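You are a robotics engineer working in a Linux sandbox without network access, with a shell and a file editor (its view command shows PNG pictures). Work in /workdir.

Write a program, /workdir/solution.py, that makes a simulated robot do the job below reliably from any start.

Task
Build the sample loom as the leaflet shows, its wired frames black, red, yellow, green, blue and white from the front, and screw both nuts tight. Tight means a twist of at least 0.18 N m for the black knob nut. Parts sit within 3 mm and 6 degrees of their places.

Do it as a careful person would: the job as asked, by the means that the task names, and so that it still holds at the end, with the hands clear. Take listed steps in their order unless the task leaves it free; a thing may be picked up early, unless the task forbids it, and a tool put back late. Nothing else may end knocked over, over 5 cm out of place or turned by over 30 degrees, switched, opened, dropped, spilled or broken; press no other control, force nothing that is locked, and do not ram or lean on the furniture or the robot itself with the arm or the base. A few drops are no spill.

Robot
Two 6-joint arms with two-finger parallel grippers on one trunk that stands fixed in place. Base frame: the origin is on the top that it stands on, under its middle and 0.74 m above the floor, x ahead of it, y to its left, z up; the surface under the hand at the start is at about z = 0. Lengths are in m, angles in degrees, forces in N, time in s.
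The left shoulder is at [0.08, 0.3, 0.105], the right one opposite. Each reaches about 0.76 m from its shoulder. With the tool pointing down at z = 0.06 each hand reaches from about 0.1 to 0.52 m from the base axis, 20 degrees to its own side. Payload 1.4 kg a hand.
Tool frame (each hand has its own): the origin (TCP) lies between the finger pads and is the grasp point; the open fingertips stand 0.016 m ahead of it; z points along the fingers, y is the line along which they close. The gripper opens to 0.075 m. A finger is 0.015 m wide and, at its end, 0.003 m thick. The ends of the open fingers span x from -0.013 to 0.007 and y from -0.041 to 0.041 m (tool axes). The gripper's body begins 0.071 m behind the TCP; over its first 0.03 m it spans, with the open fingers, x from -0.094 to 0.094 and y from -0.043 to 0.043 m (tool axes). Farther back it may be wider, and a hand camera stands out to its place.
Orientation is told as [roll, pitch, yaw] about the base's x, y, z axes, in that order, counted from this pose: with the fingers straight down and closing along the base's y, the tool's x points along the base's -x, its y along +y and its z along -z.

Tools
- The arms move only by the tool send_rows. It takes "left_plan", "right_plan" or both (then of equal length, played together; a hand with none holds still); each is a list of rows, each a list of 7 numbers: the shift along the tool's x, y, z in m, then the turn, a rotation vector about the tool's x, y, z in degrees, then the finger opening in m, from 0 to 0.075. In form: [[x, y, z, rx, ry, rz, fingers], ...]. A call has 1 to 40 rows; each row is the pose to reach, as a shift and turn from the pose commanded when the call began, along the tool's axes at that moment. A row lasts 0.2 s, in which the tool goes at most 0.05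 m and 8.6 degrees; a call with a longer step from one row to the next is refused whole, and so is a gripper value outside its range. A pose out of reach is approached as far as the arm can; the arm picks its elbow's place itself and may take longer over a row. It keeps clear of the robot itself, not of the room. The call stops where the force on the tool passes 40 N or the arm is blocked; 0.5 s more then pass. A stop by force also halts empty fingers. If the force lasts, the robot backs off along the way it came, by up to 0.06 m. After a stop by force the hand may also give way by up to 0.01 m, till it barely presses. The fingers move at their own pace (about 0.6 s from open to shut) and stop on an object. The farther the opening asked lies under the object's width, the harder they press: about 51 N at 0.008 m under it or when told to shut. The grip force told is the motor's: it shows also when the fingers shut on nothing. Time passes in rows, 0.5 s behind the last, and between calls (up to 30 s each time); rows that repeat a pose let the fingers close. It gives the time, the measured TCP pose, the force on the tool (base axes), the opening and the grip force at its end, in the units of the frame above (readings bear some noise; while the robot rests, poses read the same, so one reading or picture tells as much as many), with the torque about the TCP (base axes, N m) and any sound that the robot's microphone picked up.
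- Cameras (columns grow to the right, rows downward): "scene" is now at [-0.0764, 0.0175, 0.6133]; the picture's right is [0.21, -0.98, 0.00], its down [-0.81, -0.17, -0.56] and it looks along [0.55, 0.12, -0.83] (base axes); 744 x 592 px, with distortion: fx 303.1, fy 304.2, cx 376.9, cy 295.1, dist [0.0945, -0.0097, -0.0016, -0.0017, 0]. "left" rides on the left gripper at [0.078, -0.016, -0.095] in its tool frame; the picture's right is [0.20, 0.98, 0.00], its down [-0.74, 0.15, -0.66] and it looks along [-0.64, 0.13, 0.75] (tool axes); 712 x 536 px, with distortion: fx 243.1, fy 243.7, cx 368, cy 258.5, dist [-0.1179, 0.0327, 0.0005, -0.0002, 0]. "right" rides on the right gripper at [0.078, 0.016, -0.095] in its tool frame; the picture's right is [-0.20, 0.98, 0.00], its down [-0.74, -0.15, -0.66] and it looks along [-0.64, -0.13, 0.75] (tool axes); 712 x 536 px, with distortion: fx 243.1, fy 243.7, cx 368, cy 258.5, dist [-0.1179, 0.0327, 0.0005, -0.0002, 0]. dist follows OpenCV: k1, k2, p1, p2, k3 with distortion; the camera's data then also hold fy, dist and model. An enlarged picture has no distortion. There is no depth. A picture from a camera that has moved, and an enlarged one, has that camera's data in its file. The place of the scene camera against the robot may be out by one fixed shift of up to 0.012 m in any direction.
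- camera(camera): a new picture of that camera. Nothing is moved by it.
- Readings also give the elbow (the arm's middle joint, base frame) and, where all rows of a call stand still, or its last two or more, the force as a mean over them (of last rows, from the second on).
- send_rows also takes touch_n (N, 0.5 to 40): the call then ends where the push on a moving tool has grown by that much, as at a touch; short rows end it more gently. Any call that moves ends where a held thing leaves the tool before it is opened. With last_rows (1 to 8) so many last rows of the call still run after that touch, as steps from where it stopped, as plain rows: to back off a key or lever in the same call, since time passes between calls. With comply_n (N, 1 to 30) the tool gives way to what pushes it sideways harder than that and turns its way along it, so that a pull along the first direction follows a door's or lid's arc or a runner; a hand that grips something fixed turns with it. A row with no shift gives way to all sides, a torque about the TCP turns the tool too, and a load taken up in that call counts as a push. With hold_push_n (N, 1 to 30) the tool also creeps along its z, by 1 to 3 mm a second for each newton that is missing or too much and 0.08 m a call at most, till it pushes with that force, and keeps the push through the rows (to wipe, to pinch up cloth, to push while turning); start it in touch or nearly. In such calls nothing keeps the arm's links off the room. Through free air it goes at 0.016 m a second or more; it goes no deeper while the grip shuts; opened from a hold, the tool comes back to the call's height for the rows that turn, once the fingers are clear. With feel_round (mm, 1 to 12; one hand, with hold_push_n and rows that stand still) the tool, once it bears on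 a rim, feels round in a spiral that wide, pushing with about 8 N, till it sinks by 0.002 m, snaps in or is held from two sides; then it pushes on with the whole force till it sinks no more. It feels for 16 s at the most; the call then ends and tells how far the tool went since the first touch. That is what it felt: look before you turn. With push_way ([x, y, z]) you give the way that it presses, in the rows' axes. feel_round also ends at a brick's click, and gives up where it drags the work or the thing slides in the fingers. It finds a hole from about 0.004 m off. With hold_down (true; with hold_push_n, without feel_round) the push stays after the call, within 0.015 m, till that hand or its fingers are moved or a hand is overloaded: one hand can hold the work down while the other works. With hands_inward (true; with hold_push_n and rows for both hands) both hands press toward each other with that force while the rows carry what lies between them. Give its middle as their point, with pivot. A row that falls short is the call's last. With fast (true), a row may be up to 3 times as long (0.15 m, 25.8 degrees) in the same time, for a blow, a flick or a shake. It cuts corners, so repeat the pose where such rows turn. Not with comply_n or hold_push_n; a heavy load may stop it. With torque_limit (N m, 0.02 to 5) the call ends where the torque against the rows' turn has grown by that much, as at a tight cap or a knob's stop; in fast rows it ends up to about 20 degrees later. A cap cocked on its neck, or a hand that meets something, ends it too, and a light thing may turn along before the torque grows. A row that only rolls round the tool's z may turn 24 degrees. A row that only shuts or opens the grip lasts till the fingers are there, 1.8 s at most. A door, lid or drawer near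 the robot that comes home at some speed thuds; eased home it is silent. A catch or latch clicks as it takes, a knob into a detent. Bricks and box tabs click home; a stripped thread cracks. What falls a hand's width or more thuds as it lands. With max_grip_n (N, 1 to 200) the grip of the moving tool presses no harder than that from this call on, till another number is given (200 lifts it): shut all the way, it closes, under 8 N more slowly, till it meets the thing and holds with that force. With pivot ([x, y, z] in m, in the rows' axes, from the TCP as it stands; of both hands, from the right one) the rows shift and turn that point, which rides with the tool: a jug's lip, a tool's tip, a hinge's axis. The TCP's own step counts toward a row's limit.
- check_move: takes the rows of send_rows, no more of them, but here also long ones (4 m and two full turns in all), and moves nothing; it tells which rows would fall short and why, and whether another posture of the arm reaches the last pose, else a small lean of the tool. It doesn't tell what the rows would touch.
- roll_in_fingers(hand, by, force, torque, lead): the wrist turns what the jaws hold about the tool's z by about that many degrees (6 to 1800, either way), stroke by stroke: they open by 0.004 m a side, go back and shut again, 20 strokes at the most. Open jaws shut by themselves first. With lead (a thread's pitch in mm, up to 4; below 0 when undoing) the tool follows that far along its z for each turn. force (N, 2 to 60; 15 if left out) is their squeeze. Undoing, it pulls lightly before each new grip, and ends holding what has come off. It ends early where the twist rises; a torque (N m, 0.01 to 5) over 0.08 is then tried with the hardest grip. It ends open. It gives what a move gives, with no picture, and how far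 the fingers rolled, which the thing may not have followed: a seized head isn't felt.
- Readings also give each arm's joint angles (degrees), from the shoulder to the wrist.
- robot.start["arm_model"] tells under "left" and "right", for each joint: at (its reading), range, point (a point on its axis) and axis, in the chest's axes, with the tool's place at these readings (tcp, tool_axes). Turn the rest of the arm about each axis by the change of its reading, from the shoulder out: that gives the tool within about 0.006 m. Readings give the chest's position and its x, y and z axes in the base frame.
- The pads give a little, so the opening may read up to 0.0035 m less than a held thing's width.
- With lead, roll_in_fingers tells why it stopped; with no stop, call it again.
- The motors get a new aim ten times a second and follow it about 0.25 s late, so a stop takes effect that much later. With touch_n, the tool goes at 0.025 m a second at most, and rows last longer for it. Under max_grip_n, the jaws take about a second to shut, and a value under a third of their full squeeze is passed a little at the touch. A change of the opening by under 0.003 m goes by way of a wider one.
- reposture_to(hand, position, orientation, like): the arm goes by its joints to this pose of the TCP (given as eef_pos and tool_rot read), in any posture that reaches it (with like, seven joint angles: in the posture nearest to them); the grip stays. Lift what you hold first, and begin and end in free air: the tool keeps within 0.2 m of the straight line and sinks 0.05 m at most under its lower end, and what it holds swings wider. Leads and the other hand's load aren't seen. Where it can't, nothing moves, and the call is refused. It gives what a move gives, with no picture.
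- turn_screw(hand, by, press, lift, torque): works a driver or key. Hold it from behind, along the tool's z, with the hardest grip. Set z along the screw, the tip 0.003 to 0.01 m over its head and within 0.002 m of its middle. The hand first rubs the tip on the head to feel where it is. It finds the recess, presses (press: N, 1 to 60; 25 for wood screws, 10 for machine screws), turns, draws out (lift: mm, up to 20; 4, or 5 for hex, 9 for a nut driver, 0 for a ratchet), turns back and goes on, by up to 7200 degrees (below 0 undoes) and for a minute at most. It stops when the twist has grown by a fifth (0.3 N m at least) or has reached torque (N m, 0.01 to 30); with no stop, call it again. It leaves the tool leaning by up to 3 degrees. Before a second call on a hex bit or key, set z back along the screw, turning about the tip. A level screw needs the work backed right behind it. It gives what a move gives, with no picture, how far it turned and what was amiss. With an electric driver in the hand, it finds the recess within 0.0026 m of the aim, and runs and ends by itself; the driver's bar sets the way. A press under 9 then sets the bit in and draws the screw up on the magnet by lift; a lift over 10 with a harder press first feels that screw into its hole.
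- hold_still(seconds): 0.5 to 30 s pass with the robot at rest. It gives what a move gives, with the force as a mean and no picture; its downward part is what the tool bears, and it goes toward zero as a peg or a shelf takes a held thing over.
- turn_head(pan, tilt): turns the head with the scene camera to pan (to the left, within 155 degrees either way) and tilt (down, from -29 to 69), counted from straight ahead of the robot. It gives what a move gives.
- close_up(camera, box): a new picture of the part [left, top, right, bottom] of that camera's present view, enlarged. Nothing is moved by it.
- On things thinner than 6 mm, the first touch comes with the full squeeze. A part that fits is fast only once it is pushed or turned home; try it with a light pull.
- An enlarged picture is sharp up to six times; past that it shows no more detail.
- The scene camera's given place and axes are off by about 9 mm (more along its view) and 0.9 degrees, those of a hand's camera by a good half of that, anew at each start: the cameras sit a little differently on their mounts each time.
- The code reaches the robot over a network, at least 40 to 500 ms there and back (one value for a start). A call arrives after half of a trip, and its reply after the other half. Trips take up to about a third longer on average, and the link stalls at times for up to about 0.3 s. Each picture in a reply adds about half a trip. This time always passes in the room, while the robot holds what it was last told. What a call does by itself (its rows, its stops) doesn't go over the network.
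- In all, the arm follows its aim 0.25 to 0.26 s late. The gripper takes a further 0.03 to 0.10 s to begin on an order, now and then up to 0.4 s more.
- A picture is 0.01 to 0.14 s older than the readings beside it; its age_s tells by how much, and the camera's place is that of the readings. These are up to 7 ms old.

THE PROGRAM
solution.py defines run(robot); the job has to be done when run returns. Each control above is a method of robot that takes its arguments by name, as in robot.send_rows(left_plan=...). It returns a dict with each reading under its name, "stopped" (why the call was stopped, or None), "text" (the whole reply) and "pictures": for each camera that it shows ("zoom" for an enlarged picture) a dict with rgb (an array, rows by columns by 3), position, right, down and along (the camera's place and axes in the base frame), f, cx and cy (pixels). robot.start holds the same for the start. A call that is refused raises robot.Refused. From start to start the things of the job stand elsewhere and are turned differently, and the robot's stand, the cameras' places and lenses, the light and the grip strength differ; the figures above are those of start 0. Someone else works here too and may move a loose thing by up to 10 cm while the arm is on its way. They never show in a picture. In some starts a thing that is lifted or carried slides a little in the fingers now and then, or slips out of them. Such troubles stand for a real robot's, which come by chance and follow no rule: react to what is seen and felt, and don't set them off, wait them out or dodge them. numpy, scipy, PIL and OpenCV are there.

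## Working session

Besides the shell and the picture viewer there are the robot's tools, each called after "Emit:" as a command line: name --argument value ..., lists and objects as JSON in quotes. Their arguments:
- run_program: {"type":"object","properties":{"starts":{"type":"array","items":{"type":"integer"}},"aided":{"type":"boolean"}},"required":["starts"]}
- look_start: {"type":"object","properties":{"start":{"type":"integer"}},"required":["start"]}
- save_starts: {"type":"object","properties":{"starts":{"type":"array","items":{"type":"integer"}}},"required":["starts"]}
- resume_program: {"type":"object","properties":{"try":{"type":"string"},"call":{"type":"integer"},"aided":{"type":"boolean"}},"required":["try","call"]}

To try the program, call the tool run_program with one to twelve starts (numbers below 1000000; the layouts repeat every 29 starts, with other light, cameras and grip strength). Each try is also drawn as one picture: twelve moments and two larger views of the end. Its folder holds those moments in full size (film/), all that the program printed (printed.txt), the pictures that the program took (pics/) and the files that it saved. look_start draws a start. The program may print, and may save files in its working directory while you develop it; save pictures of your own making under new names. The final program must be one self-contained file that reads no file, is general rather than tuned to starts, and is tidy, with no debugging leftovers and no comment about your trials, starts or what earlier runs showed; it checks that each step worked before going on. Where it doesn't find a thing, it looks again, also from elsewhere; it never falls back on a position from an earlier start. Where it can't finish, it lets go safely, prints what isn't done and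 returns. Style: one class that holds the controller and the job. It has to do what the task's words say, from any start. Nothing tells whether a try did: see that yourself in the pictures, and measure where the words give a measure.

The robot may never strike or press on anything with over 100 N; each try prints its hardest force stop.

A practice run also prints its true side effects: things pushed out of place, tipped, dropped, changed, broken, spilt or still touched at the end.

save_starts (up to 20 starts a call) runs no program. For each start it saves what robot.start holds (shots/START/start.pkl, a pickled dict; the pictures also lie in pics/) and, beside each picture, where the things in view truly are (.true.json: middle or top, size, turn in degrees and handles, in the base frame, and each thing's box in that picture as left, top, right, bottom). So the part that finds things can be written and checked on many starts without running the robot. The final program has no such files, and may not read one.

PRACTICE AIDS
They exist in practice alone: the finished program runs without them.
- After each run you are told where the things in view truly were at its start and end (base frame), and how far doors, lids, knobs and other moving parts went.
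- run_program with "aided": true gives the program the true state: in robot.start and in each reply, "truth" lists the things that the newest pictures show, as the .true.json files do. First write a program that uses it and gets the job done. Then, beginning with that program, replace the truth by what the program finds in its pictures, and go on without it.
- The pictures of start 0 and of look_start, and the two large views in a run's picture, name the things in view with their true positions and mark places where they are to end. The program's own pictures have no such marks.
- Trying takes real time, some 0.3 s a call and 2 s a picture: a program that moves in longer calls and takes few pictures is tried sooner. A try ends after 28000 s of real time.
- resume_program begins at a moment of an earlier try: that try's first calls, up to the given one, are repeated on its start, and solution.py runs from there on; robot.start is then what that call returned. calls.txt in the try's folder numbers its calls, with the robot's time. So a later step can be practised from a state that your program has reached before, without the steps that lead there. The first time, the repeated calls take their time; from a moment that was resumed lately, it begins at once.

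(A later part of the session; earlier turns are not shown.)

```bash
cd /workdir && cat src/d_vision.py src/e_search.py src/f1_grips.py src/f2_paths.py
```

```text
# ---------------------------------------------------------------- fitting shapes to pictures

LUMA = np.array([0.3, 0.5, 0.2], 'f4')
LOG_COLOURS = np.log(np.array(list(COLOURS.values())) + 15.0)
REACH = 7
FEWEST_EDGES = 8


def make_body(name, T, shape=None, parent=None):
    """Something with a pose on its parent. Its slots and lever tie that pose to the shared covariance."""
    return SimpleNamespace(name=name, T=T, shape=shape, parent=parent, slots=np.zeros(0, int), lever=np.eye(6))


def place_of(body):
    return body.T if body.parent is None else place_of(body.parent) @ body.T


def lineage(body):
    return [] if body is None else [body] + lineage(body.parent)


def among(body, bodies):
    return any(body is other for other in bodies)


def camera_pose(picture):
    axes = Rotation.from_matrix(np.c_[picture['right'], picture['down'], picture['along']])
    return pose(picture['position'], axes.as_matrix())


def make_shot(picture, camera):
    return SimpleNamespace(
        image=picture['rgb'].astype('f4'), camera=camera, blurred={},
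        focal=np.array([picture['f'], picture.get('fy', picture['f'])]),
        centre=np.array([picture['cx'], picture['cy']]), dist=picture.get('dist', np.zeros(5)),
        size=np.array(picture['rgb'].shape[1::-1]))


def pixels(shot, points, camera=None):
    """Where points of the base frame lie in a picture; those out of view lie far outside it."""
    camera = place_of(shot.camera) if camera is None else camera
    local = (points - camera[:3, 3]) @ camera[:3, :3]
    flat = local[..., :2] / np.maximum(local[..., 2:], 1e-3)
    flat *= np.minimum(1, 2.4 / np.maximum(np.linalg.norm(flat, axis=-1, keepdims=True), 1e-9))
    x, y = flat[..., 0], flat[..., 1]
    k1, k2, p1, p2, k3 = shot.dist
    r = x * x + y * y
    grow = 1 + r * (k1 + r * (k2 + r * k3))
    bent = np.stack([x * grow + 2 * p1 * x * y + p2 * (r + 2 * x * x),
                     y * grow + p1 * (r + 2 * y * y) + 2 * p2 * x * y], -1)
    return bent * shot.focal + shot.centre


def in_picture(shot, spots, border=4):
    return ((spots > border) & (spots < shot.size - 1 - border)).all(-1)


def colours_at(shot, spots, blur):
    if blur not in shot.blurred:
        shot.blurred[blur] = cv2.GaussianBlur(shot.image, (0, 0), blur)
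    grid = spots.reshape(len(spots), -1, 2).astype('f4')
    found = cv2.remap(shot.blurred[blur], grid, None, cv2.INTER_LINEAR, borderMode=cv2.BORDER_REPLICATE)
    return found.reshape(spots.shape[:-1] + (3,))


def contour(edges, T, eye):
    """The edge samples as they show from a point: places, outward ways, directions, and which face it."""
    eye = (eye - T[:3, 3]) @ T[:3, :3]
    sight = edges.points - eye
    sight -= edges.along * (sight * edges.along).sum(1, keepdims=True)
    across = unit(np.cross(edges.along, sight))
    front1, front2 = (edges.n1 * sight).sum(1) < 0, (edges.n2 * sight).sum(1) < 0
    out = unit(edges.n1 + edges.n2)
    rim = front1 != front2
    out[rim] = (across * np.sign((across * out).sum(1, keepdims=True)))[rim]
    curved = edges.kind == ROUND
    sine = np.minimum(edges.radius / np.maximum(np.linalg.norm(sight, axis=1), 1e-6), 0.9)[:, None]
    out[curved] = (across * np.sqrt(1 - sine ** 2) - unit(sight) * sine)[curved]
    fronting = curved | np.where(edges.kind == CONCAVE, front1 & front2, front1 | front2)
    return carry(T, edges.points + out * edges.radius[:, None]), out @ T[:3, :3].T, edges.along @ T[:3, :3].T, fronting


def visible_edges(shot, targets, scenery, scale, most=600):
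    """Sample points on the targets' edges that the camera sees, with the change of colour to expect."""
    eye = place_of(shot.camera)[:3, 3]
    rows = []
    for index, body in enumerate(targets):
        edges = body.shape.edges
        points, out, along, fronting = contour(edges, place_of(body), eye)
        spots = pixels(shot, points)
        stretch = np.linalg.norm(pixels(shot, points + along * edges.length[:, None]) - spots, axis=1)
        stretch *= fronting & in_picture(shot, spots)
        run = np.cumsum(stretch)
        keep = np.flatnonzero(np.diff(run // max(2 + 1.5 * scale, run[-1] / (2 * most)), prepend=0) > 0)
        rows.append((points[keep], out[keep], along[keep], np.full(len(keep), index), keep,
                     edges.number[keep] + 1000 * index, edges.kind[keep], edges.slack[keep]))
    points, out, along, owner, sample, edge, kind, slack = [np.concatenate(column) for column in zip(*rows)]
    bodies = [(body.shape, place_of(body)) for body in scenery]
    sight = points + out * (slack[:, None] + 0.2 * MM) - eye
    length = np.linalg.norm(sight, axis=1)
    seen = cast(eye, unit(sight), bodies)[0] > length - 0.3 * MM
    points, along, owner, sample, edge, kind, slack, length = [
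        a[seen] for a in (points, along, owner, sample, edge, kind, slack, length)]
    spots = pixels(shot, points)
    across = unit(np.cross(along, points - eye))
    normal = unit(pixels(shot, points + along * 1e-5) - spots)[:, ::-1] * [1, -1]
    zoom = ((pixels(shot, points + across * 1e-5) - spots) * normal).sum(1) / 1e-5
    step = across * (np.sign(zoom) * np.maximum(1.2 * scale / (np.abs(zoom) + 1), slack))[:, None]
    (far1, stuff1, face1, _), (far2, stuff2, face2, _) = [
        cast(eye, unit(points + sign * step - eye), bodies) for sign in (1, -1)]
    change = LOG_COLOURS[stuff1] - LOG_COLOURS[stuff2]
    brighter = change @ LUMA
    tint = change - change.mean(1, keepdims=True)
    tint = 2.0 * unit(tint) * np.minimum(1, np.linalg.norm(tint, axis=1, keepdims=True) / 0.2)
    lean = np.clip(brighter / 0.9 + 0.45 * (face1[:, 2] - face2[:, 2]), -1, 1)
    distinct = (stuff1 != stuff2) | ((face1 * face2).sum(1) < 0.9) | (np.abs(far1 - far2) > 6 * MM)
    keep = distinct & (np.minimum(far1, far2) > length - 0.012 - 8 * np.linalg.norm(step, axis=1))
    crowd = np.bincount(edge[keep], minlength=edge.max(initial=0) + 1)[edge]
    weight = np.where(kind == CONCAVE, 0.5, 1.0) / np.sqrt(1 + crowd / 8)
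    weight /= np.maximum(1, cKDTree(spots[keep]).query_ball_point(spots, 7 * scale, return_length=True) / 4.7)
    local = np.zeros_like(points)
    for index, body in enumerate(targets):
        local[owner == index] = carry(inverse(place_of(body)), points[owner == index])
    return SimpleNamespace(
        local=local[keep], owner=owner[keep], sample=sample[keep], normal=normal[keep], weight=weight[keep],
        zoom=np.abs(zoom[keep]), unsigned=(1 / (1 + np.abs(lean)))[keep].astype('f4'),
        signed=(tint + (lean / (1 + np.abs(lean)))[:, None] * LUMA)[keep].astype('f4'))


def edge_motion(shot, marks, targets, free):
    """The samples' pixels, and how these move with the whitened steps of the free bodies."""
    points = np.zeros_like(marks.local)
    for index, body in enumerate(targets):
        points[marks.owner == index] = carry(place_of(body), marks.local[marks.owner == index])
    spots = pixels(shot, points)
    slope = np.stack([pixels(shot, points + way * 1e-6) - spots for way in np.eye(3)], -1) / 1e-6
    motion = 0
    for body, root in free:
        T = place_of(body)
        sign = np.array([among(body, lineage(target)) for target in targets], float)[marks.owner]
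        sign -= among(body, lineage(shot.camera))
        shift = slope @ T[:3, :3] * sign[:, None, None]
        motion = motion + np.concatenate([shift, np.cross(carry(inverse(T), points)[:, None], shift)], -1) @ root
    return spots, motion


def edge_response(change, marks, rows=slice(None)):
    """How well relative changes of colour (sample, place, colour) agree with the edge expected."""
    return np.abs(change @ LUMA) * marks.unsigned[rows, None] + np.einsum('npc,nc->np', change, marks.signed[rows])


def saturate(response):
    response = np.maximum(response, 0) ** 2
    return response / (response + 0.12 ** 2)


def edge_candidates(shot, marks, spots, scale):
    """The best few edges across each sample: their offsets in pixels and their strengths."""
    steps = np.arange(-REACH - 2, REACH + 3) * scale
    tangent = marks.normal[:, ::-1] * [1, -1]
    grid = (spots[:, None, None] + steps[:, None, None] * marks.normal[:, None, None]
            + np.array([-1.5, 0, 1.5])[:, None] * scale * tangent[:, None, None])
    profile = colours_at(shot, grid, 0.6 * scale).mean(2)
    level = profile.mean(1, keepdims=True) + 15
    response = edge_response((profile[:, 2:] - profile[:, :-2]) / level, marks) * 1.5
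    before, here, after = response[:, :-2], response[:, 1:-1], response[:, 2:]
    strength = saturate(here) * ((here > before) & (here >= after))
    offset = steps[2:-2] + scale * 0.5 * (after - before) / np.maximum(2 * here - before - after, 1e-6)
    best = np.argsort(-strength, axis=1)[:, :3]
    return np.take_along_axis(offset, best, 1), np.take_along_axis(strength, best, 1)


def fit(shot, targets, scenery, cov, rng, beam=6):
    """Finds the poses of the uncertain bodies and the camera that lay the targets' edges on the picture's.

    Nothing is changed. The result tells the share of the outline that found an edge, the poses, and
    the step and covariance of the shared estimate; it is None if too little is in view.
    """
    chains = [b for body in targets + [shot.camera] for b in lineage(body)]
    bodies = list({id(b): b for b in chains if len(b.slots)}.values())
    shared = np.hstack([cov[:, b.slots] @ b.lever.T for b in bodies])
    values, vectors = np.linalg.eigh(np.vstack([b.lever @ shared[b.slots] for b in bodies]))
    vectors, deviations = vectors[:, values > 1e-11], np.sqrt(values[values > 1e-11])
    free = list(zip(bodies, np.split(vectors * deviations, len(bodies))))
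    before = [body.T for body in bodies]

    def move(state):
        for (body, root), T in zip(free, before):
            body.T = T @ nudge(root @ state)

    def outline(state, scale):
        move(state)
        return visible_edges(shot, targets, scenery, scale)

    def settle(state, marks, scale, widths):
        move(state)
        spots, motion = edge_motion(shot, marks, targets, free)
        found, strength = edge_candidates(shot, marks, spots, scale)
        slope, blur = np.einsum('na,nak->nk', marks.normal, motion), np.hypot(0.8 * scale, 0.15 * MM * marks.zoom)
        step = np.zeros(len(state))
        for width in widths:
            near = strength * np.exp(-0.5 * ((found - (slope @ step)[:, None]) / (width * blur[:, None])) ** 2)
            share = near / (near.sum(1, keepdims=True) + 0.25) * (marks.weight / blur ** 2 / width)[:, None]
            normal = np.eye(len(state)) + slope.T @ (slope * share.sum(1)[:, None])
            step = np.linalg.solve(normal, slope.T @ (share * found).sum(1) - state)
        state = state + step
        support = marks.weight @ near.max(1) / (marks.weight.sum() + 3)
        return SimpleNamespace(state=state, support=support, score=support - 0.002 * (state @ state), normal=normal)

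    def search():
        rest = np.zeros(len(deviations))
        marks = outline(rest, 1)
        if len(marks.owner) < FEWEST_EDGES:
            return None
        doubt = np.sqrt(np.median((edge_motion(shot, marks, targets, free)[1] ** 2).sum((1, 2))))
        ladder = 2 ** np.arange(int(np.clip(np.log2(doubt / 4), 0, 2)), -1, -1)
        coarse = outline(rest, ladder[0]) if ladder[0] > 1 else marks
        coarse = coarse if len(coarse.owner) >= FEWEST_EDGES else marks
        guesses = [rest] + likely_states(shot, coarse, *edge_motion(shot, coarse, targets, free), ladder[0],
                                         int(np.clip(12 * doubt ** 2, 300, 12000)), beam if doubt > 2.5 else 1, rng)
        for scale in ladder:
            fits = []
            for state in guesses:
                own = outline(state, scale) if len(ladder) > 1 else marks
                if len(own.owner) >= FEWEST_EDGES:
                    first = settle(state, own, scale, np.geomspace(3, 1.3, 8))
                    fits.append(settle(first.state, own, scale, np.geomspace(1.8, 1, 8)))
            fits.sort(key=lambda f: -f.score)
            guesses = [f.state for f in fits[:max(2, len(fits) // 2)]]
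        marks = outline(guesses[0], 1) if guesses else None
        if marks is None or len(marks.owner) < FEWEST_EDGES:
            return None
        result = settle(guesses[0], marks, 1, np.geomspace(1.5, 1, 10))
        gain = shared @ vectors / deviations
        result.step, result.count = gain @ result.state, len(marks.owner)
        result.cov = cov - gain @ (np.eye(len(rest)) - np.linalg.inv(result.normal)) @ gain.T
        return result

    outcome = search()
    move(np.zeros(len(deviations)))
    return outcome


def likely_states(shot, marks, spots, motion, scale, trials, wanted, rng):
    """Tries random steps of the bodies and returns the best few that differ from each other."""
    states = rng.standard_normal((trials, motion.shape[-1])) * rng.uniform(0.3, 1.3, (trials, 1))
    rows = np.unique(np.linspace(0, len(spots) - 1, 200).astype(int))
    moved = (spots[rows, :, None] + motion[rows] @ states.T).transpose(0, 2, 1).astype('f4')
    one, other = [colours_at(shot, moved + sign * 1.5 * scale * marks.normal[rows, None].astype('f4'), 0.8 * scale)
                  for sign in BOTH]
    found = saturate(0.6 * edge_response((one - other) / ((one + other) / 2 + 15), marks, rows))
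    scores = marks.weight[rows] @ found / marks.weight[rows].sum() - 0.002 * (states ** 2).sum(1)
    shifts, best = moved[::10].transpose(1, 0, 2) / scale, []
    for _ in range(wanted):
        best.append(scores.argmax())
        scores[np.linalg.norm(shifts - shifts[best[-1]], axis=2).mean(1) < 2.5] = -9
    return list(states[best])


# ---------------------------------------------------------------- searching a picture

def projection(shot):
    """The matrix that takes points of the base frame into an undistorted picture."""
    return np.vstack([np.c_[np.diag(shot.focal), shot.centre], [0, 0, 1]]) @ inverse(place_of(shot.camera))[:3]


def overhead(shot, scenery, points, pitch):
    """The picture as if the camera looked straight down, and a mask of where it shows none of the scenery."""
    eye = place_of(shot.camera)[:3, 3]
    flat = (points - eye)[:, :2] * [1, -1] * eye[2] / np.maximum(eye[2] - points[:, 2:], 0.4 * eye[2]) / pitch
    view = SimpleNamespace(camera=make_body('overhead', pose(eye, rot('x', 180))), blurred={}, dist=np.zeros(5),
                           focal=np.full(2, eye[2] / pitch), centre=8 - flat.min(0), size=np.ptp(flat, axis=0).astype(int) + 16)
    warp = projection(shot)[:, :3] @ np.linalg.inv(projection(view)[:, :3])
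    blur = max(0.5, 0.4 * shot.focal[0] * pitch / np.linalg.norm(points.mean(0) - eye))
    view.image = cv2.warpPerspective(cv2.GaussianBlur(shot.image, (0, 0), blur), warp, tuple(view.size),
                                     flags=cv2.INTER_LINEAR | cv2.WARP_INVERSE_MAP, borderMode=cv2.BORDER_REPLICATE)
    grid = np.stack(np.meshgrid(*[(np.arange(size // 4) + 0.5) * size / (size // 4) for size in view.size]), -1)
    rays = unit(np.c_[(grid.reshape(-1, 2) - view.centre) / view.focal * [1, -1], -np.ones(grid.size // 2)])
    clear = (cast(eye, rays, [(b.shape, place_of(b)) for b in scenery])[3] < 0) & in_picture(shot, pixels(shot, eye + rays))
    return view, cv2.resize(clear.reshape(grid.shape[:2]).astype('f4'), tuple(view.size))


def spot(shot, shape, rests, scenery, centre, half, step=0.004):
    """Lays a shape's outline on an undistorted picture, in each way of resting, at each place of a grid.

    Returns the best poses round the centre with their scores, the best first.
    """
    reach = carry(np.array(rests), shape.corners).reshape(-1, 3)
    reach = np.array([reach.min(0), reach.max(0)]) + np.outer((-1, 1), [*half, 0])
    view, mask = overhead(shot, scenery, centre + np.array(list(itertools.product(*reach.T))), 0.45 * step)
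    levels = np.log(cv2.GaussianBlur(view.image, (0, 0), 0.6) + 15)
    slopes = [cv2.Sobel(levels, -1, *way, scale=0.3) for way in ((1, 0), (0, 1))]
    project, ways, answers = projection(view), {}, {}

    def answer(way, unsigned, *signed):
        if way not in ways:
            cos, sin = np.cos(way * np.pi / 8), np.sin(way * np.pi / 8)
            ways[way] = (cv2.addWeighted(slopes[0], cos, slopes[1], sin, 0),
                         np.abs(cv2.addWeighted(slopes[0], -sin, slopes[1], cos, 0) @ LUMA))
        across, askew = ways[way]
        response = np.abs(across @ LUMA) * (unsigned / 4) + across @ (np.array(signed, 'f4') / 4) - askew
        return (cv2.dilate(saturate(response), np.ones((3, 3))) - 0.15) * mask

    size = tuple((2 * np.asarray(half) / step + 1).astype(int))
    corner = np.array([-half[0], -half[1], 0])
    best, which = np.zeros(size[::-1], 'f4'), np.zeros(size[::-1], int)
    for index, rest in enumerate(rests):
        body = make_body('sought', pose(centre) @ rest, shape)
        marks = visible_edges(view, [body], [body], 0.7, 60)
        if len(marks.owner) < FEWEST_EDGES:
            continue
        rows = np.searchsorted(np.cumsum(marks.weight), (np.arange(48) + 0.5) / 48 * marks.weight.sum())
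        keys = np.c_[np.arctan2(marks.normal[:, 1], marks.normal[:, 0]) * 8 / np.pi, 4 * marks.unsigned, 4 * marks.signed]
        total = np.zeros_like(best)
        for key, point in zip(map(tuple, np.round(keys[rows]).tolist()), carry(body.T, marks.local[rows]) + corner):
            if key not in answers:
                answers[key] = answer(*key)
            grid = np.c_[project[:, :2] * step, project @ np.r_[point, 1]]
            total += cv2.warpPerspective(answers[key], grid, size, flags=cv2.INTER_NEAREST | cv2.WARP_INVERSE_MAP)
        which[total > best], best = index, np.maximum(best, total)
    rows, columns = np.nonzero((best == cv2.dilate(best, np.ones((7, 7)))) & (best > 4))
    found = [(best[r, c] / 48, pose(centre + corner + [c * step, r * step, 0]) @ rests[which[r, c]])
             for r, c in zip(rows, columns)]
    return sorted(found, key=lambda entry: -entry[0])[:40]


def colour_misfit(shot, body, scenery, rng):
    """How far a thing's hue, taken against the table's, is from its drawing's."""
    eye, T = place_of(shot.camera)[:3, 3], place_of(body)
    near = rng.uniform(body.shape.low, body.shape.high, (300, 3))
    points = carry(T, np.vstack([near, near + rng.normal(0, 0.05, near.shape)]))
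    points = points[in_picture(shot, pixels(shot, points))]
    _, material, _, met = cast(eye, unit(points - eye), [(b.shape, place_of(b)) for b in [body] + scenery])
    if min((met == 0).sum(), (met < 0).sum()) < 10:
        return 0.0
    excess = np.log(colours_at(shot, pixels(shot, points), 0.8) + 15) - LOG_COLOURS[material]
    return np.std(np.median(excess[met == 0], axis=0) - np.median(excess[met < 0], axis=0))


def top_colour(shot, T):
    """The colour, as logarithms, along the top bar of a wired frame."""
    points = np.array([(0, y, z) for y, z in ((-45, 62), (-30, 62), (30, 62), (45, 62), (-5, 82), (5, 82))]) * MM
    return np.log(np.median(colours_at(shot, pixels(shot, carry(T, points)), 0.8), axis=0) + 15)


def name_colours(colours):
    """The frames' names for six colours, whatever the light's own colour."""
    expected = LOG_COLOURS[[MATERIALS.index(name) for name in FRAMES]]
    misfit = ((colours - colours.mean(0))[:, None] - (expected - expected.mean(0))) @ (np.eye(3) - 0.2)
    return [FRAMES[index] for index in linear_sum_assignment((misfit ** 2).sum(-1))[1]]


# ---------------------------------------------------------------- grips

def holds(name):
    """Where a part can be pinched: place, heading of the tool, width, height of the fingertips' lowest corner, cost."""
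    if name == 'side':
        return [((x, 0, z), 0, 12, z - 12, abs(x) * 0.02 + (103 - z) * 0.01) for x in (-32, -16, 0, 16, 32) for z in (103, 85)]
    if name in FRAMES:
        return [((0, 0, 72), 90, 6, 64, 0), ((0, 0, 68), 90, 6, 55, 0), ((0, 0, 73), 0, 22, 65, 0.6)]
    if name == 'nut':
        return [((0, 0, 2), 0, 29, -4, 0)]
    width, reach, depths = {'bar': (16, 45, (5,)), 'rail': (40, 60, (3.5,)), 'cloth': (22.6, 30, (8, 5.5, 3.5)),
                            'warp': (28, 30, (9, 6, 3.5))}[name]
    return [((0, y, 1), 90, width, -depth, abs(y) * 0.03 + (depths[0] - depth) * 0.4)
            for y in np.linspace(-reach, reach, 7) for depth in depths]


def symmetries(name):
    """Turns that leave a part as it is, as far as gripping and fitting it go, and what each costs."""
    rolls = range(-40, 41, 8) if name in ('cloth', 'warp') else (0,)
    turns = list(itertools.product(range(0, 360, 10 if name == 'nut' else 180), rolls))
    return np.array([offset(yaw=yaw, pitch=roll) for yaw, roll in turns]), np.array([0.02 * abs(roll) for _, roll in turns])


def make_grips(name, shape, mount):
    """The tool's poses, in a part's frame, in which the fingers hold it and nothing else of the hand meets it."""
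    grips = []
    for place, yaw, width, lowest, cost in holds(name):
        tilts = np.arange(-35, 61, 5)
        tools = tool_pose(np.zeros(3), yaw, tilts)
        tips, pads = carry(tools, np.array([(-3.9, 0, 16), (6.1, 0, 16)]) * MM), carry(tools, np.array([(0, 0, 9)]) * MM)
        tools[:, :2, 3] = np.array(place[:2]) * MM - pads[:, 0, :2]
        tools[:, 2, 3] = lowest * MM - tips[..., 2].min(1)
        fingers, housing = hand_balls(mount, (width + 2) * MM)
        clear = ((clearance(tools, fingers, [(shape, pose())], False) > 0)
                 & (clearance(tools, housing, [(shape, pose())], False) > 4 * MM))
        costs = cost + 0.015 * np.abs(tilts - 10) + 0.08 * np.maximum(0, tilts - 45)
        grips.append(SimpleNamespace(tools=tools[clear], width=width * MM, costs=costs[clear]))
    return [grip for grip in grips if len(grip.tools)]


def withdrawn(tools, distance):
    """Tool poses moved up, but square to the fingers' closing line, so that these pass a part on both sides."""
    closing = tools[..., :3, 1]
    way = unit([0, 0, 1] - closing * closing[..., 2:])
    return pose(tools[..., :3, 3] + way * np.asarray(distance)[..., None] / np.maximum(way[..., 2:], 0.5), tools[..., :3, :3])


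def height_to_clear(tools, shape, T):
    """How far the tool has to rise for its fingertips to be well above a part."""
    tips = carry(tools, np.array([(0, 0, 0.016)]))[..., 0, 2]
    return np.clip(carry(T, shape.corners)[:, 2].max() + 0.022 - tips, 0.025, 0.09)


# ---------------------------------------------------------------- paths

JOINT_LEVERS = np.array([0.4, 0.45, 0.35, 0.25, 0.22, 0.13]) * DEG


def joint_distance(a, b):
    """Roughly how far the hand travels between two postures."""
    return np.linalg.norm((a - b) * JOINT_LEVERS, axis=-1)


def joint_line(a, b, step):
    return np.linspace(a, b, int(joint_distance(a, b) / step) + 2)[1:]


def plan_path(hand, start, goal, room, rng):
    """Postures to pass on the way to the goal, as far from things as can be had; None if there is no way."""
    at_start, at_goal = room(np.array([start, goal])) - 1.5 * MM
    lifted = np.array([joint_angles(hand, raised(forward(hand, np.array([start, goal])), height))
                       for height in (0, 0.03, 0.06, 0.1, 0.15, 0.2)]).clip(JOINT_LOW + 3, JOINT_HIGH - 3)
    for margin in (0.03, 0.02, 0.014, 0.01, 0.007, 0.005):
        def passable(a, b):
            line = joint_line(a, b, max(0.012, margin))
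            needed = np.minimum(at_start + 0.2 * joint_distance(line, start), at_goal + 0.2 * joint_distance(line, goal))
            return (room(line) >= np.minimum(needed, margin)).all()

        if passable(start, goal):
            return [goal]
        first, last = np.moveaxis(rng.choice(lifted, 240), 1, 0)
        middles = first + (last - first) * rng.uniform(-0.3, 1.3, (240, 1)).clip(0, 1)
        vias = np.vstack([*lifted[1:], middles + rng.standard_normal((240, 6)) * rng.uniform(2, 20, (240, 1))])
        vias = vias[(leeway(vias) > 1) & (forward(hand, vias)[:, 0, 3] < 0.66)]
        vias = vias[room(vias) >= np.minimum(margin, max(at_start, at_goal) + 0.005)]
        lengths = (joint_distance(start, vias)[:, None] + joint_distance(vias[:, None], vias) + joint_distance(vias, goal)
                   + rng.uniform(0.02, 0.12, (len(vias), len(vias))) * (1 - np.eye(len(vias))))
        leaves, arrives, tries = {}, {}, 0
        for i, j in zip(*np.unravel_index(np.argsort(lengths, axis=None), lengths.shape)):
            if i not in leaves:
                leaves[i] = passable(start, vias[i])
            if leaves[i] and j not in arrives:
                arrives[j] = passable(vias[j], goal)
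            if leaves[i] and arrives[j]:
                if i == j or passable(vias[i], vias[j]):
                    return [vias[i], goal] if i == j else [vias[i], vias[j], goal]
                tries += 1
            if tries > 60 or lengths[i, j] > joint_distance(start, goal) + 0.012 / margin:
                break
    return None


def rows_between(start, poses, shift=0.046, turn=8.0):
    """The poses with as many more between them as keep each step within a row's limits."""
    rows = []
    for T in poses:
        step = gap(start, T)
        count = int(max(np.linalg.norm(step[:3]) / shift, np.linalg.norm(step[3:]) / DEG / turn)) + 1
        rows.extend(between(start, T, np.arange(1, count + 1) / count))
        start = T
    return np.array(rows)


def best_correction(lever, error):
    """The joint step that best removes a scaled error, given that each joint that moves stops a little off."""
    best, least = np.zeros(6), error @ error
    for chosen in itertools.product((0.0, 1.0), repeat=6):
        used = lever * chosen
        step = np.linalg.solve(used.T @ used + 0.3 * np.eye(6), used.T @ error)
        cost = ((error - used @ step) ** 2).sum() + ((used * STOP_SCATTER) ** 2).sum() + 0.3 * step @ step
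        if cost < least and np.abs(step[np.array(chosen) > 0]).min(initial=1) > 0.05:
            best, least = step, cost
    return best
```

```bash
cd /workdir && cat src/g_robot.py
```

```text
# ---------------------------------------------------------------- the controller and the job

class Setback(Exception):
    """A step did not work out as planned."""


PARKED = np.array([112, 20, 55, 82, 0, 0])
ARM_ERRORS = np.array([[1.0, 1.0, 1.0, 2.0, 2.5, 3.5], [0, 0.4, 0.5, 1.5, 1.5, 0.5], [0.06] * 6])
BACKLASH = np.array([-0.12, 0, 0, 0, -0.05, -0.05])
ARM_RESIDUAL = spread(1.2, 0.3)
SLIDES = np.array([1, 0, 1, 0, 1, 0])
WIDE_SLIP = spread([6, 0.3, 6], [0.5, 10, 0.5])
SIDE_PLAY = spread([0.35, 0.35, 0.1], [0.5, 0.06, 0.12])
KIT = ('base', 'leaflet', 'full rack', 'side', 'side', 'warp', 'cloth', 'rail', 'bar', 'bar', 'nut', 'nut', 'stand')
STEPS = ([('side', offset(y=side * GROOVE, z=16)) for side in (-1, 1)]
         + [('warp', offset(80, z=51)), ('cloth', offset(-80, z=51)), ('bar', offset(111, z=68)), ('bar', offset(-111, z=68))]
         + [(name, offset(x, z=46)) for name, x in reversed(list(zip(FRAMES, SLOTS)))]
         + [('rail', offset(z=137))] + [('nut', offset(y=side * STUD, z=151)) for side in (-1, 1)])
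ENTRY = {'warp': 45, 'cloth': 45, 'bar': 20, 'rail': 24, 'nut': 12, **dict.fromkeys(FRAMES, 85)}
RUB = ((2.5, 0, 0), (-2.5, 0, 0), (0, 2, 0), (0, -2, 0), (0, 0, 1.5), (0, 0, -1.5))
HELD_UP, SEATED = 5.5 * MM, 2.8 * MM
ATTEMPTS, TRIES_PER_GRIP = 16, 5
STROKE, PITCH, LIGHT_GRIP, TIGHT = 100, 1.25 * MM, 11, 0.36
RAISED = {'side': 3.0, 'leaflet': 3.0}
USUAL_TURNS = {'base': 15, 'full rack': 9, 'stand': 9, 'leaflet': 9, 'side': 12, 'nut': 0}
SURE = {'cloth': 0.4, 'stand': 0.42, 'bar': 0.55, 'rail': 0.55, 'nut': 0.55}


class LoomBuilder:
    """Keeps one estimate of the arms, the cameras and the things on the table, and builds the loom with it."""

    def __init__(self, robot):
        self.robot, self.rng, self.kit = robot, np.random.default_rng(0), make_kit()
        self.cov, self.tracked, self.lenses = np.zeros((0, 0)), [], {}
        self.things = [make_body('mast', pose(), self.kit['mast'])]
        self.things += [make_body('foot', pose(place), self.kit['foot']) for place in FOOT.values()]
        self.lost = [self.add_thing(name) for name in KIT]
        self.base, self.marks, self.job = self.lost[0], self.lost[:1], None
        self.head = self.add_camera('scene', None, spread(9, 0.9))
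        self.arms = [self.add_arm(hand) for hand in SIDE]
        self.sense(robot.start)
        self.calibrate_mounts()

    # ------------------------------------------------------------ the estimate

    def track(self, body, cov):
        """Takes a body into the estimate, or forgets what was known of it."""
        if not len(body.slots):
            body.slots = len(self.cov) + np.arange(len(cov))
            self.cov = np.pad(self.cov, (0, len(cov)))
            self.tracked.append(body)
        self.cov[body.slots], self.cov[:, body.slots] = 0, 0
        self.cov[np.ix_(body.slots, body.slots)] = cov
        return body

    def loosen(self, body, cov):
        self.cov[np.ix_(body.slots[-6:], body.slots[-6:])] += cov

    def fade(self, body, kept, cov):
        """Forgets a share of what was known of a body's pose."""
        slots = body.slots[-6:]
        self.cov[slots] *= np.reshape(kept, (-1, 1))
        self.cov[:, slots] *= kept
        self.loosen(body, cov)

    def accept(self, result):
        self.cov = (result.cov + result.cov.T) / 2
        for body in self.tracked:
            body.T = body.T @ nudge(body.lever @ result.step[body.slots])
        for arm in self.arms:
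            fitted = arm.tool.T
            arm.errors = arm.errors + result.step[arm.tool.slots[:-6]].reshape(3, 6)
            self.pose_arm(arm)
            arm.residual = gap(forward(arm.hand, arm.joints), fitted)
            arm.tool.T = fitted

    def motion(self, body, T):
        """How a frame at T that rides on the body moves, in its own axes, with each figure of the estimate."""
        lever = np.zeros((6, len(self.cov)))
        for link in lineage(body):
            if len(link.slots):
                lever[:, link.slots] += adjoint(inverse(T) @ place_of(link)) @ link.lever
        return lever

    def doubt(self, body, other, T):
        """The deviations of a frame at T on one body against another body."""
        lever = self.motion(body, T) - self.motion(other, T)
        return np.sqrt(np.abs(np.diag(lever @ self.cov @ lever.T)))

    def put(self, body, T, cov, parent=None):
        body.T, body.parent, body.lever = T if parent is None else inverse(place_of(parent)) @ T, parent, np.eye(6)
        self.track(body, cov)

    def put_as_seen(self, body, T, camera):
        """Sets a thing on the table where a camera shows it, and as wrong as that camera is."""
        self.put(body, T, np.zeros((6, 6)))
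        sight = carry(inverse(T), place_of(camera)[None, :3, 3])[0]
        lever = np.diag([1.0, 1, 0, 0, 0, 1])
        lever[:2, 2] = -sight[:2] / sight[2]
        lever = lever @ self.motion(camera, T)
        self.cov[body.slots] = lever @ self.cov
        self.cov[:, body.slots] = self.cov @ lever.T
        self.loosen(body, spread([4, 4, RAISED.get(body.name, 0.2)], [0.15, 0.15, 2.5]))

    def add_camera(self, name, parent, cov):
        picture = self.robot.start['pictures'][name]
        T = camera_pose(picture) if parent is None else inverse(parent.T) @ camera_pose(picture)
        camera = self.track(make_body(name, T, parent=parent), cov)
        self.lenses[name] = make_shot(picture, camera)
        return camera

    def add_arm(self, hand):
        """An arm's errors are, for each joint, an offset, a sag under its weight and a backlash."""
        T = read_pose(self.robot.start, hand)
        tool = self.track(make_body(hand, T, self.kit['palm']), np.diag(np.r_[ARM_ERRORS.ravel() ** 2, np.diag(ARM_RESIDUAL)]))
        return SimpleNamespace(
            hand=hand, tool=tool, camera=self.add_camera(hand, tool, spread([4.5, 4.5, 5.5], 0.4)),
            fingers=[make_body('finger', pose(), self.kit[hand, side], tool) for side in BOTH],
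            limbs=[make_body('limb', pose(), self.kit['limb']) for _ in range(2)],
            aim=T, read=joint_angles(hand, T), way=np.zeros(6), play=np.zeros(6), droop=np.zeros(6),
            errors=np.array([np.zeros(6), np.zeros(6), BACKLASH]), residual=np.zeros(6),
            opening=OPEN, width=OPEN, load=None, least=0.0, parked=False, synced=False, shunned=[])

    def pose_arm(self, arm):
        causes = np.array([np.ones(6), weight_on_joints(arm.hand, arm.read), arm.way])
        arm.joints = arm.read + (arm.errors * causes).sum(0)
        points, _, T = arm_chain(arm.hand, arm.joints)
        arm.tool.T = T @ nudge(arm.residual)
        slope = jacobian(arm.hand, arm.joints) * DEG
        arm.tool.lever = np.hstack([slope * cause for cause in causes] + [np.eye(6)])
        for finger, side in zip(arm.fingers, BOTH):
            finger.T = pose((0, side * arm.width / 2, 0))
        for limb, a, b in zip(arm.limbs, points[1:], points[2:]):
            limb.T = facing(a, b)

    def sense(self, reply):
        """Follows the arms by their readings; what the arms' errors do not explain fades as they move."""
        self.reply = reply
        for arm in self.arms:
            read = joint_angles(arm.hand, read_pose(reply, arm.hand))
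            moved, arm.read, arm.width = read - arm.read, read, reply[arm.hand + '_grip_width']
            arm.way = np.clip(arm.way + moved / 0.14, -1, 1)
            kept = np.exp(-np.linalg.norm(moved) / 20)
            arm.residual = arm.residual * kept
            self.fade(arm.tool, kept, (1 - kept ** 2) * ARM_RESIDUAL)
            self.pose_arm(arm)

    def call(self, control, **arguments):
        try:
            self.sense(getattr(self.robot, control)(**arguments))
        except self.robot.Refused as refusal:
            raise Setback(f'{control} was refused: {refusal}') from None
        return self.reply

    # ------------------------------------------------------------ moving

    def postures(self, arm, tools):
        return joint_angles(arm.hand, tools @ inverse(nudge(arm.residual)))

    def obstacles(self, arm, *ignored):
        others = [body for other in self.arms if other is not arm for body in (other.tool, *other.limbs)]
        return [(body.shape, place_of(body)) for body in self.things + others if not among(body, (arm.load, *ignored))]

    def room(self, arm, joints, balls, obstacles):
        """How far the hand, as the balls fill it, and the forearm stay from things in each posture."""
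        points, _, tools = arm_chain(arm.hand, joints)
        forearms = facing(points[:, 2], points[:, 3])
        return np.min([clearance(tools, balls, obstacles), clearance(forearms, FOREARM_BALLS, obstacles) + 0.005,
                       upper_arm_gap(arm.hand, joints, balls[::3]) - 0.012], axis=0)

    def send(self, arm, poses, **options):
        """Plays poses as rows. Returns False if the arm was stopped or could not get there."""
        rows = rows_between(arm.aim, poses)
        while len(rows):
            turned = np.cumsum(np.linalg.norm(gap(np.concatenate([[arm.aim], rows[:-1]]), rows)[:, 3:], axis=1))
            part, rows = np.split(rows, [min(40, np.searchsorted(turned, 170 * DEG))])
            steps = gap(arm.aim, part)
            plan = np.c_[steps[:, :3], steps[:, 3:] / DEG, np.full(len(part), arm.opening)]
            reply = self.call('send_rows', **{arm.hand + '_plan': plan.tolist()}, **options)
            arm.aim, arm.parked = part[-1], False
            short = any('out of reach' in key for key in reply)
            if short:
                arm.shunned.append(arm.joints)
            if short or reply['stopped']:
                arm.aim = read_pose(reply, arm.hand)
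                for each in self.arms:
                    self.sync(each)
                return False
        return True

    def sync(self, arm):
        """Makes the pose that the robot holds as commanded, which rows are counted from, equal to the aim."""
        turn = Rotation.from_matrix(arm.aim[:3, :3] @ DOWN).as_euler('xyz', degrees=True)
        try:
            reply = self.call('reposture_to', hand=arm.hand, position=arm.aim[:3, 3].tolist(), orientation=turn.tolist(),
                              like=list(self.reply[arm.hand + '_joint angles']))
            arm.synced = not reply['stopped']
        except Setback:
            arm.synced = False

    def follow(self, arm, path, free=True):
        """Leads the arm through postures. Each joint is told as much more as its friction will hold it back."""
        start, last, aim = arm.read, arm.joints.copy(), joint_angles(arm.hand, arm.aim)
        behind, way, aims = aim - start - arm.droop, np.zeros(6), []
        for joints in path:
            going, weight = np.abs(joints - last) > 0.04, weight_on_joints(arm.hand, joints)
            way = np.where(going, np.sign(joints - last), way)
            read = joints - (arm.errors * [np.ones(6), weight, way]).sum(0)
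            play = JOINT_PLAY + PLAY_PER_LOAD * np.abs(weight) + arm.play
            lead = np.maximum(play, np.minimum(way * behind, play + 0.3) * (np.abs(read - start) < 0.5) * free)
            if not aims and len(path) > 1:
                aims.append(np.where(going & (way * behind < 0.7 * play), start + arm.droop + 0.7 * way * play, aim))
            aim, last = np.where(going, read + arm.droop + way * lead, aim), np.where(going, joints, last)
            aims.append(aim)
        arrived = self.send(arm, forward(arm.hand, np.clip(aims, JOINT_LOW - [2, 2, 8, 2, 2, 2], JOINT_HIGH + 2)))
        if arrived and free and arm.synced:
            surplus = (aim - arm.read - arm.droop - way * play) * (way * arm.way > 0.9) * (np.abs(arm.read - start) > 0.12)
            arm.play = np.clip(arm.play + 0.12 * way * surplus, -0.5 * JOINT_PLAY, 0.8 * JOINT_PLAY)
            arm.droop = np.clip(arm.droop + 0.12 * surplus, -0.5, 0.5)
        if arm.load is not None and arm.width < arm.least:
            raise Setback('it slipped out of the fingers')
        return arrived

    def glide(self, arm, tools, pace=5.0, free=True):
        """Moves the true tool along straight lines, by so many millimetres a row; if not free, it may touch things."""
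        path = self.postures(arm, rows_between(arm.tool.T, tools, pace * MM, 0.45 * pace))
        if leeway(path).min() < min(-4, leeway(arm.joints) - 1):
            arm.shunned.append(arm.joints)
            raise Setback('the way is out of reach')
        if not self.follow(arm, path, free) and free:
            raise Setback('the hand was stopped')

    def settle(self, arm, goal, focus, tolerance):
        """Brings a frame that rides on the tool to a goal, as far as the readings tell."""
        for _ in range(7):
            error = gap(arm.tool.T @ focus, goal) / tolerance
            lever = adjoint(inverse(focus)) @ jacobian(arm.hand, arm.joints) * DEG / tolerance[:, None]
            step = best_correction(lever, error)
            if np.abs(error).max() < 1 or not step.any():
                return
            if np.abs(error).max() > 8:
                self.glide(arm, [goal @ inverse(focus)], 10)
            elif not self.follow(arm, [arm.joints + step]):
                raise Setback('the hand was stopped')

    def travel(self, arm, goal):
        """Takes the arm, and what it holds, round everything else to a posture."""
        balls, obstacles = np.vstack(hand_balls(arm.camera.T, max(arm.opening, arm.width))), self.obstacles(arm)
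        if arm.load is not None:
            balls = np.vstack([balls, np.c_[carry(arm.load.T, arm.load.shape.balls[:, :3]), arm.load.shape.balls[:, 3]]])
        corners = plan_path(arm.hand, arm.joints, goal, lambda q: self.room(arm, q, balls, obstacles), self.rng)
        if corners is None:
            raise Setback('no free way for the arm')
        path, last = [], arm.joints
        for corner in corners:
            line = joint_line(last, corner, 0.03)
            path += [(last + line[0]) / 2, *line[:-1], (corner + [last, *line][-2]) / 2, corner]
            last = corner
        if not self.follow(arm, path):
            raise Setback('the arm was stopped on its way')
        self.sync(arm)

    def park(self, arm):
        if not arm.parked:
            self.travel(arm, PARKED * [SIDE[arm.hand], 1, 1, 1, 1, 1])
            arm.parked = True

    def take_up(self, arm):
        """Clears the table for one arm."""
        for other in self.arms:
            if other is not arm:
                self.park(other)

    def set_fingers(self, arm, opening, **options):
        arm.opening = float(np.clip(opening, 0, OPEN))
        self.send(arm, [arm.aim], **options)

    # ------------------------------------------------------------ looking

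    def scenery(self):
        return self.things + [body for arm in self.arms for body in (arm.tool, *arm.fingers, *arm.limbs)]

    def photograph(self, camera, points, border=12):
        """An enlarged picture that takes in the points, as far as they are in view."""
        lens = self.lenses[camera.name]
        spots = np.clip(pixels(lens, points), 0, lens.size)
        low, high = spots.min(0) - border, spots.max(0) + border
        size = lens.size * np.clip(((high - low) / lens.size).max(), 0.17, 1)
        low = np.clip((low + high - size) / 2, 0, lens.size - size)
        reply = self.robot.close_up(camera=camera.name, box=np.r_[low, low + size].astype(int).tolist())
        if camera.parent is not None:
            self.loosen(camera.parent, spread(0.25, 0.06))
        self.loosen(camera, spread(0.04, 0.012))
        return make_shot(reply['pictures']['zoom'], camera)

    def see(self, shot, targets, enough=0.3, doubt=None):
        """Improves the estimate by a picture of the targets. Returns whether they were seen.

        Where they fit badly, they are tried again with that much more doubt about the first one's pose.
        """
        best, slots = None, np.ix_(targets[0].slots, targets[0].slots)
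        for extra in [0] + [doubt] * (doubt is not None):
            cov = self.cov.copy()
            cov[slots] += extra
            result = fit(shot, targets, self.scenery(), cov, self.rng)
            if result and result.count >= (25 if targets[0].name == 'nut' else 50) and result.score > enough:
                best, enough = result, result.score + 0.05
                if result.score > 0.5:
                    break
        if best:
            self.accept(best)
        return best is not None

    def find(self, body, views, any_turn=False):
        """Searches pictures, each with its centre and half size on the table, for a thing that rests there."""
        turn = 90 if any_turn and body.name != 'nut' else USUAL_TURNS.get(body.name, 90)
        rests = [offset(z=body.shape.rest / MM, yaw=yaw) for yaw in np.arange(-turn, turn + 1, 3)]
        others = [b for b in self.scenery() if not among(body, lineage(b))]
        found = [(score, T, shot) for shot, *area in views for score, T in spot(shot, body.shape, rests, others, *area)]
        taken = [(b.shape, place_of(b)) for b in self.things if among(b, others) and b.name not in ('stand', 'foot')]
        found = [(score - 0.2 * sum(np.linalg.norm(T[:3, 3] - place) < 0.02 for place in body.missed), T, shot)
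                 for score, T, shot in found if clearance(T[None], body.shape.balls, taken, False)[0] > -2.5 * MM]
        found.sort(key=lambda entry: -entry[0])
        if body is self.base and len(self.marks) > 1:
            found.insert(0, (0.0, body.T, min(views, key=lambda view: np.linalg.norm(view[1] - body.T[:3, 3]))[0]))
        before, best = (body.T, body.parent, self.cov.copy()), None
        for score, T, shot in found[:4]:
            if best is not None and score < 0.8 * found[0][0]:
                break
            self.put_as_seen(body, T, shot.camera)
            result = fit(shot, [body], self.scenery() + [body], self.cov, self.rng, 2)
            if result is not None and result.count >= 20:
                result.score -= 0.06 * sum(np.linalg.norm(T[:3, 3] - place) < 0.02 for place in body.missed)
                result.score -= 2 * max(0, colour_misfit(shot, body, others, self.rng) - 0.12) * (body.name in ('cloth', 'warp'))
                if result.score > (best[1].score if best else SURE.get(body.name, 0.45)):
                    best = T, result
        if best is None:
            body.T, body.parent, self.cov = before
            return False
        body.T = best[0]
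        self.accept(best[1])
        return True
```

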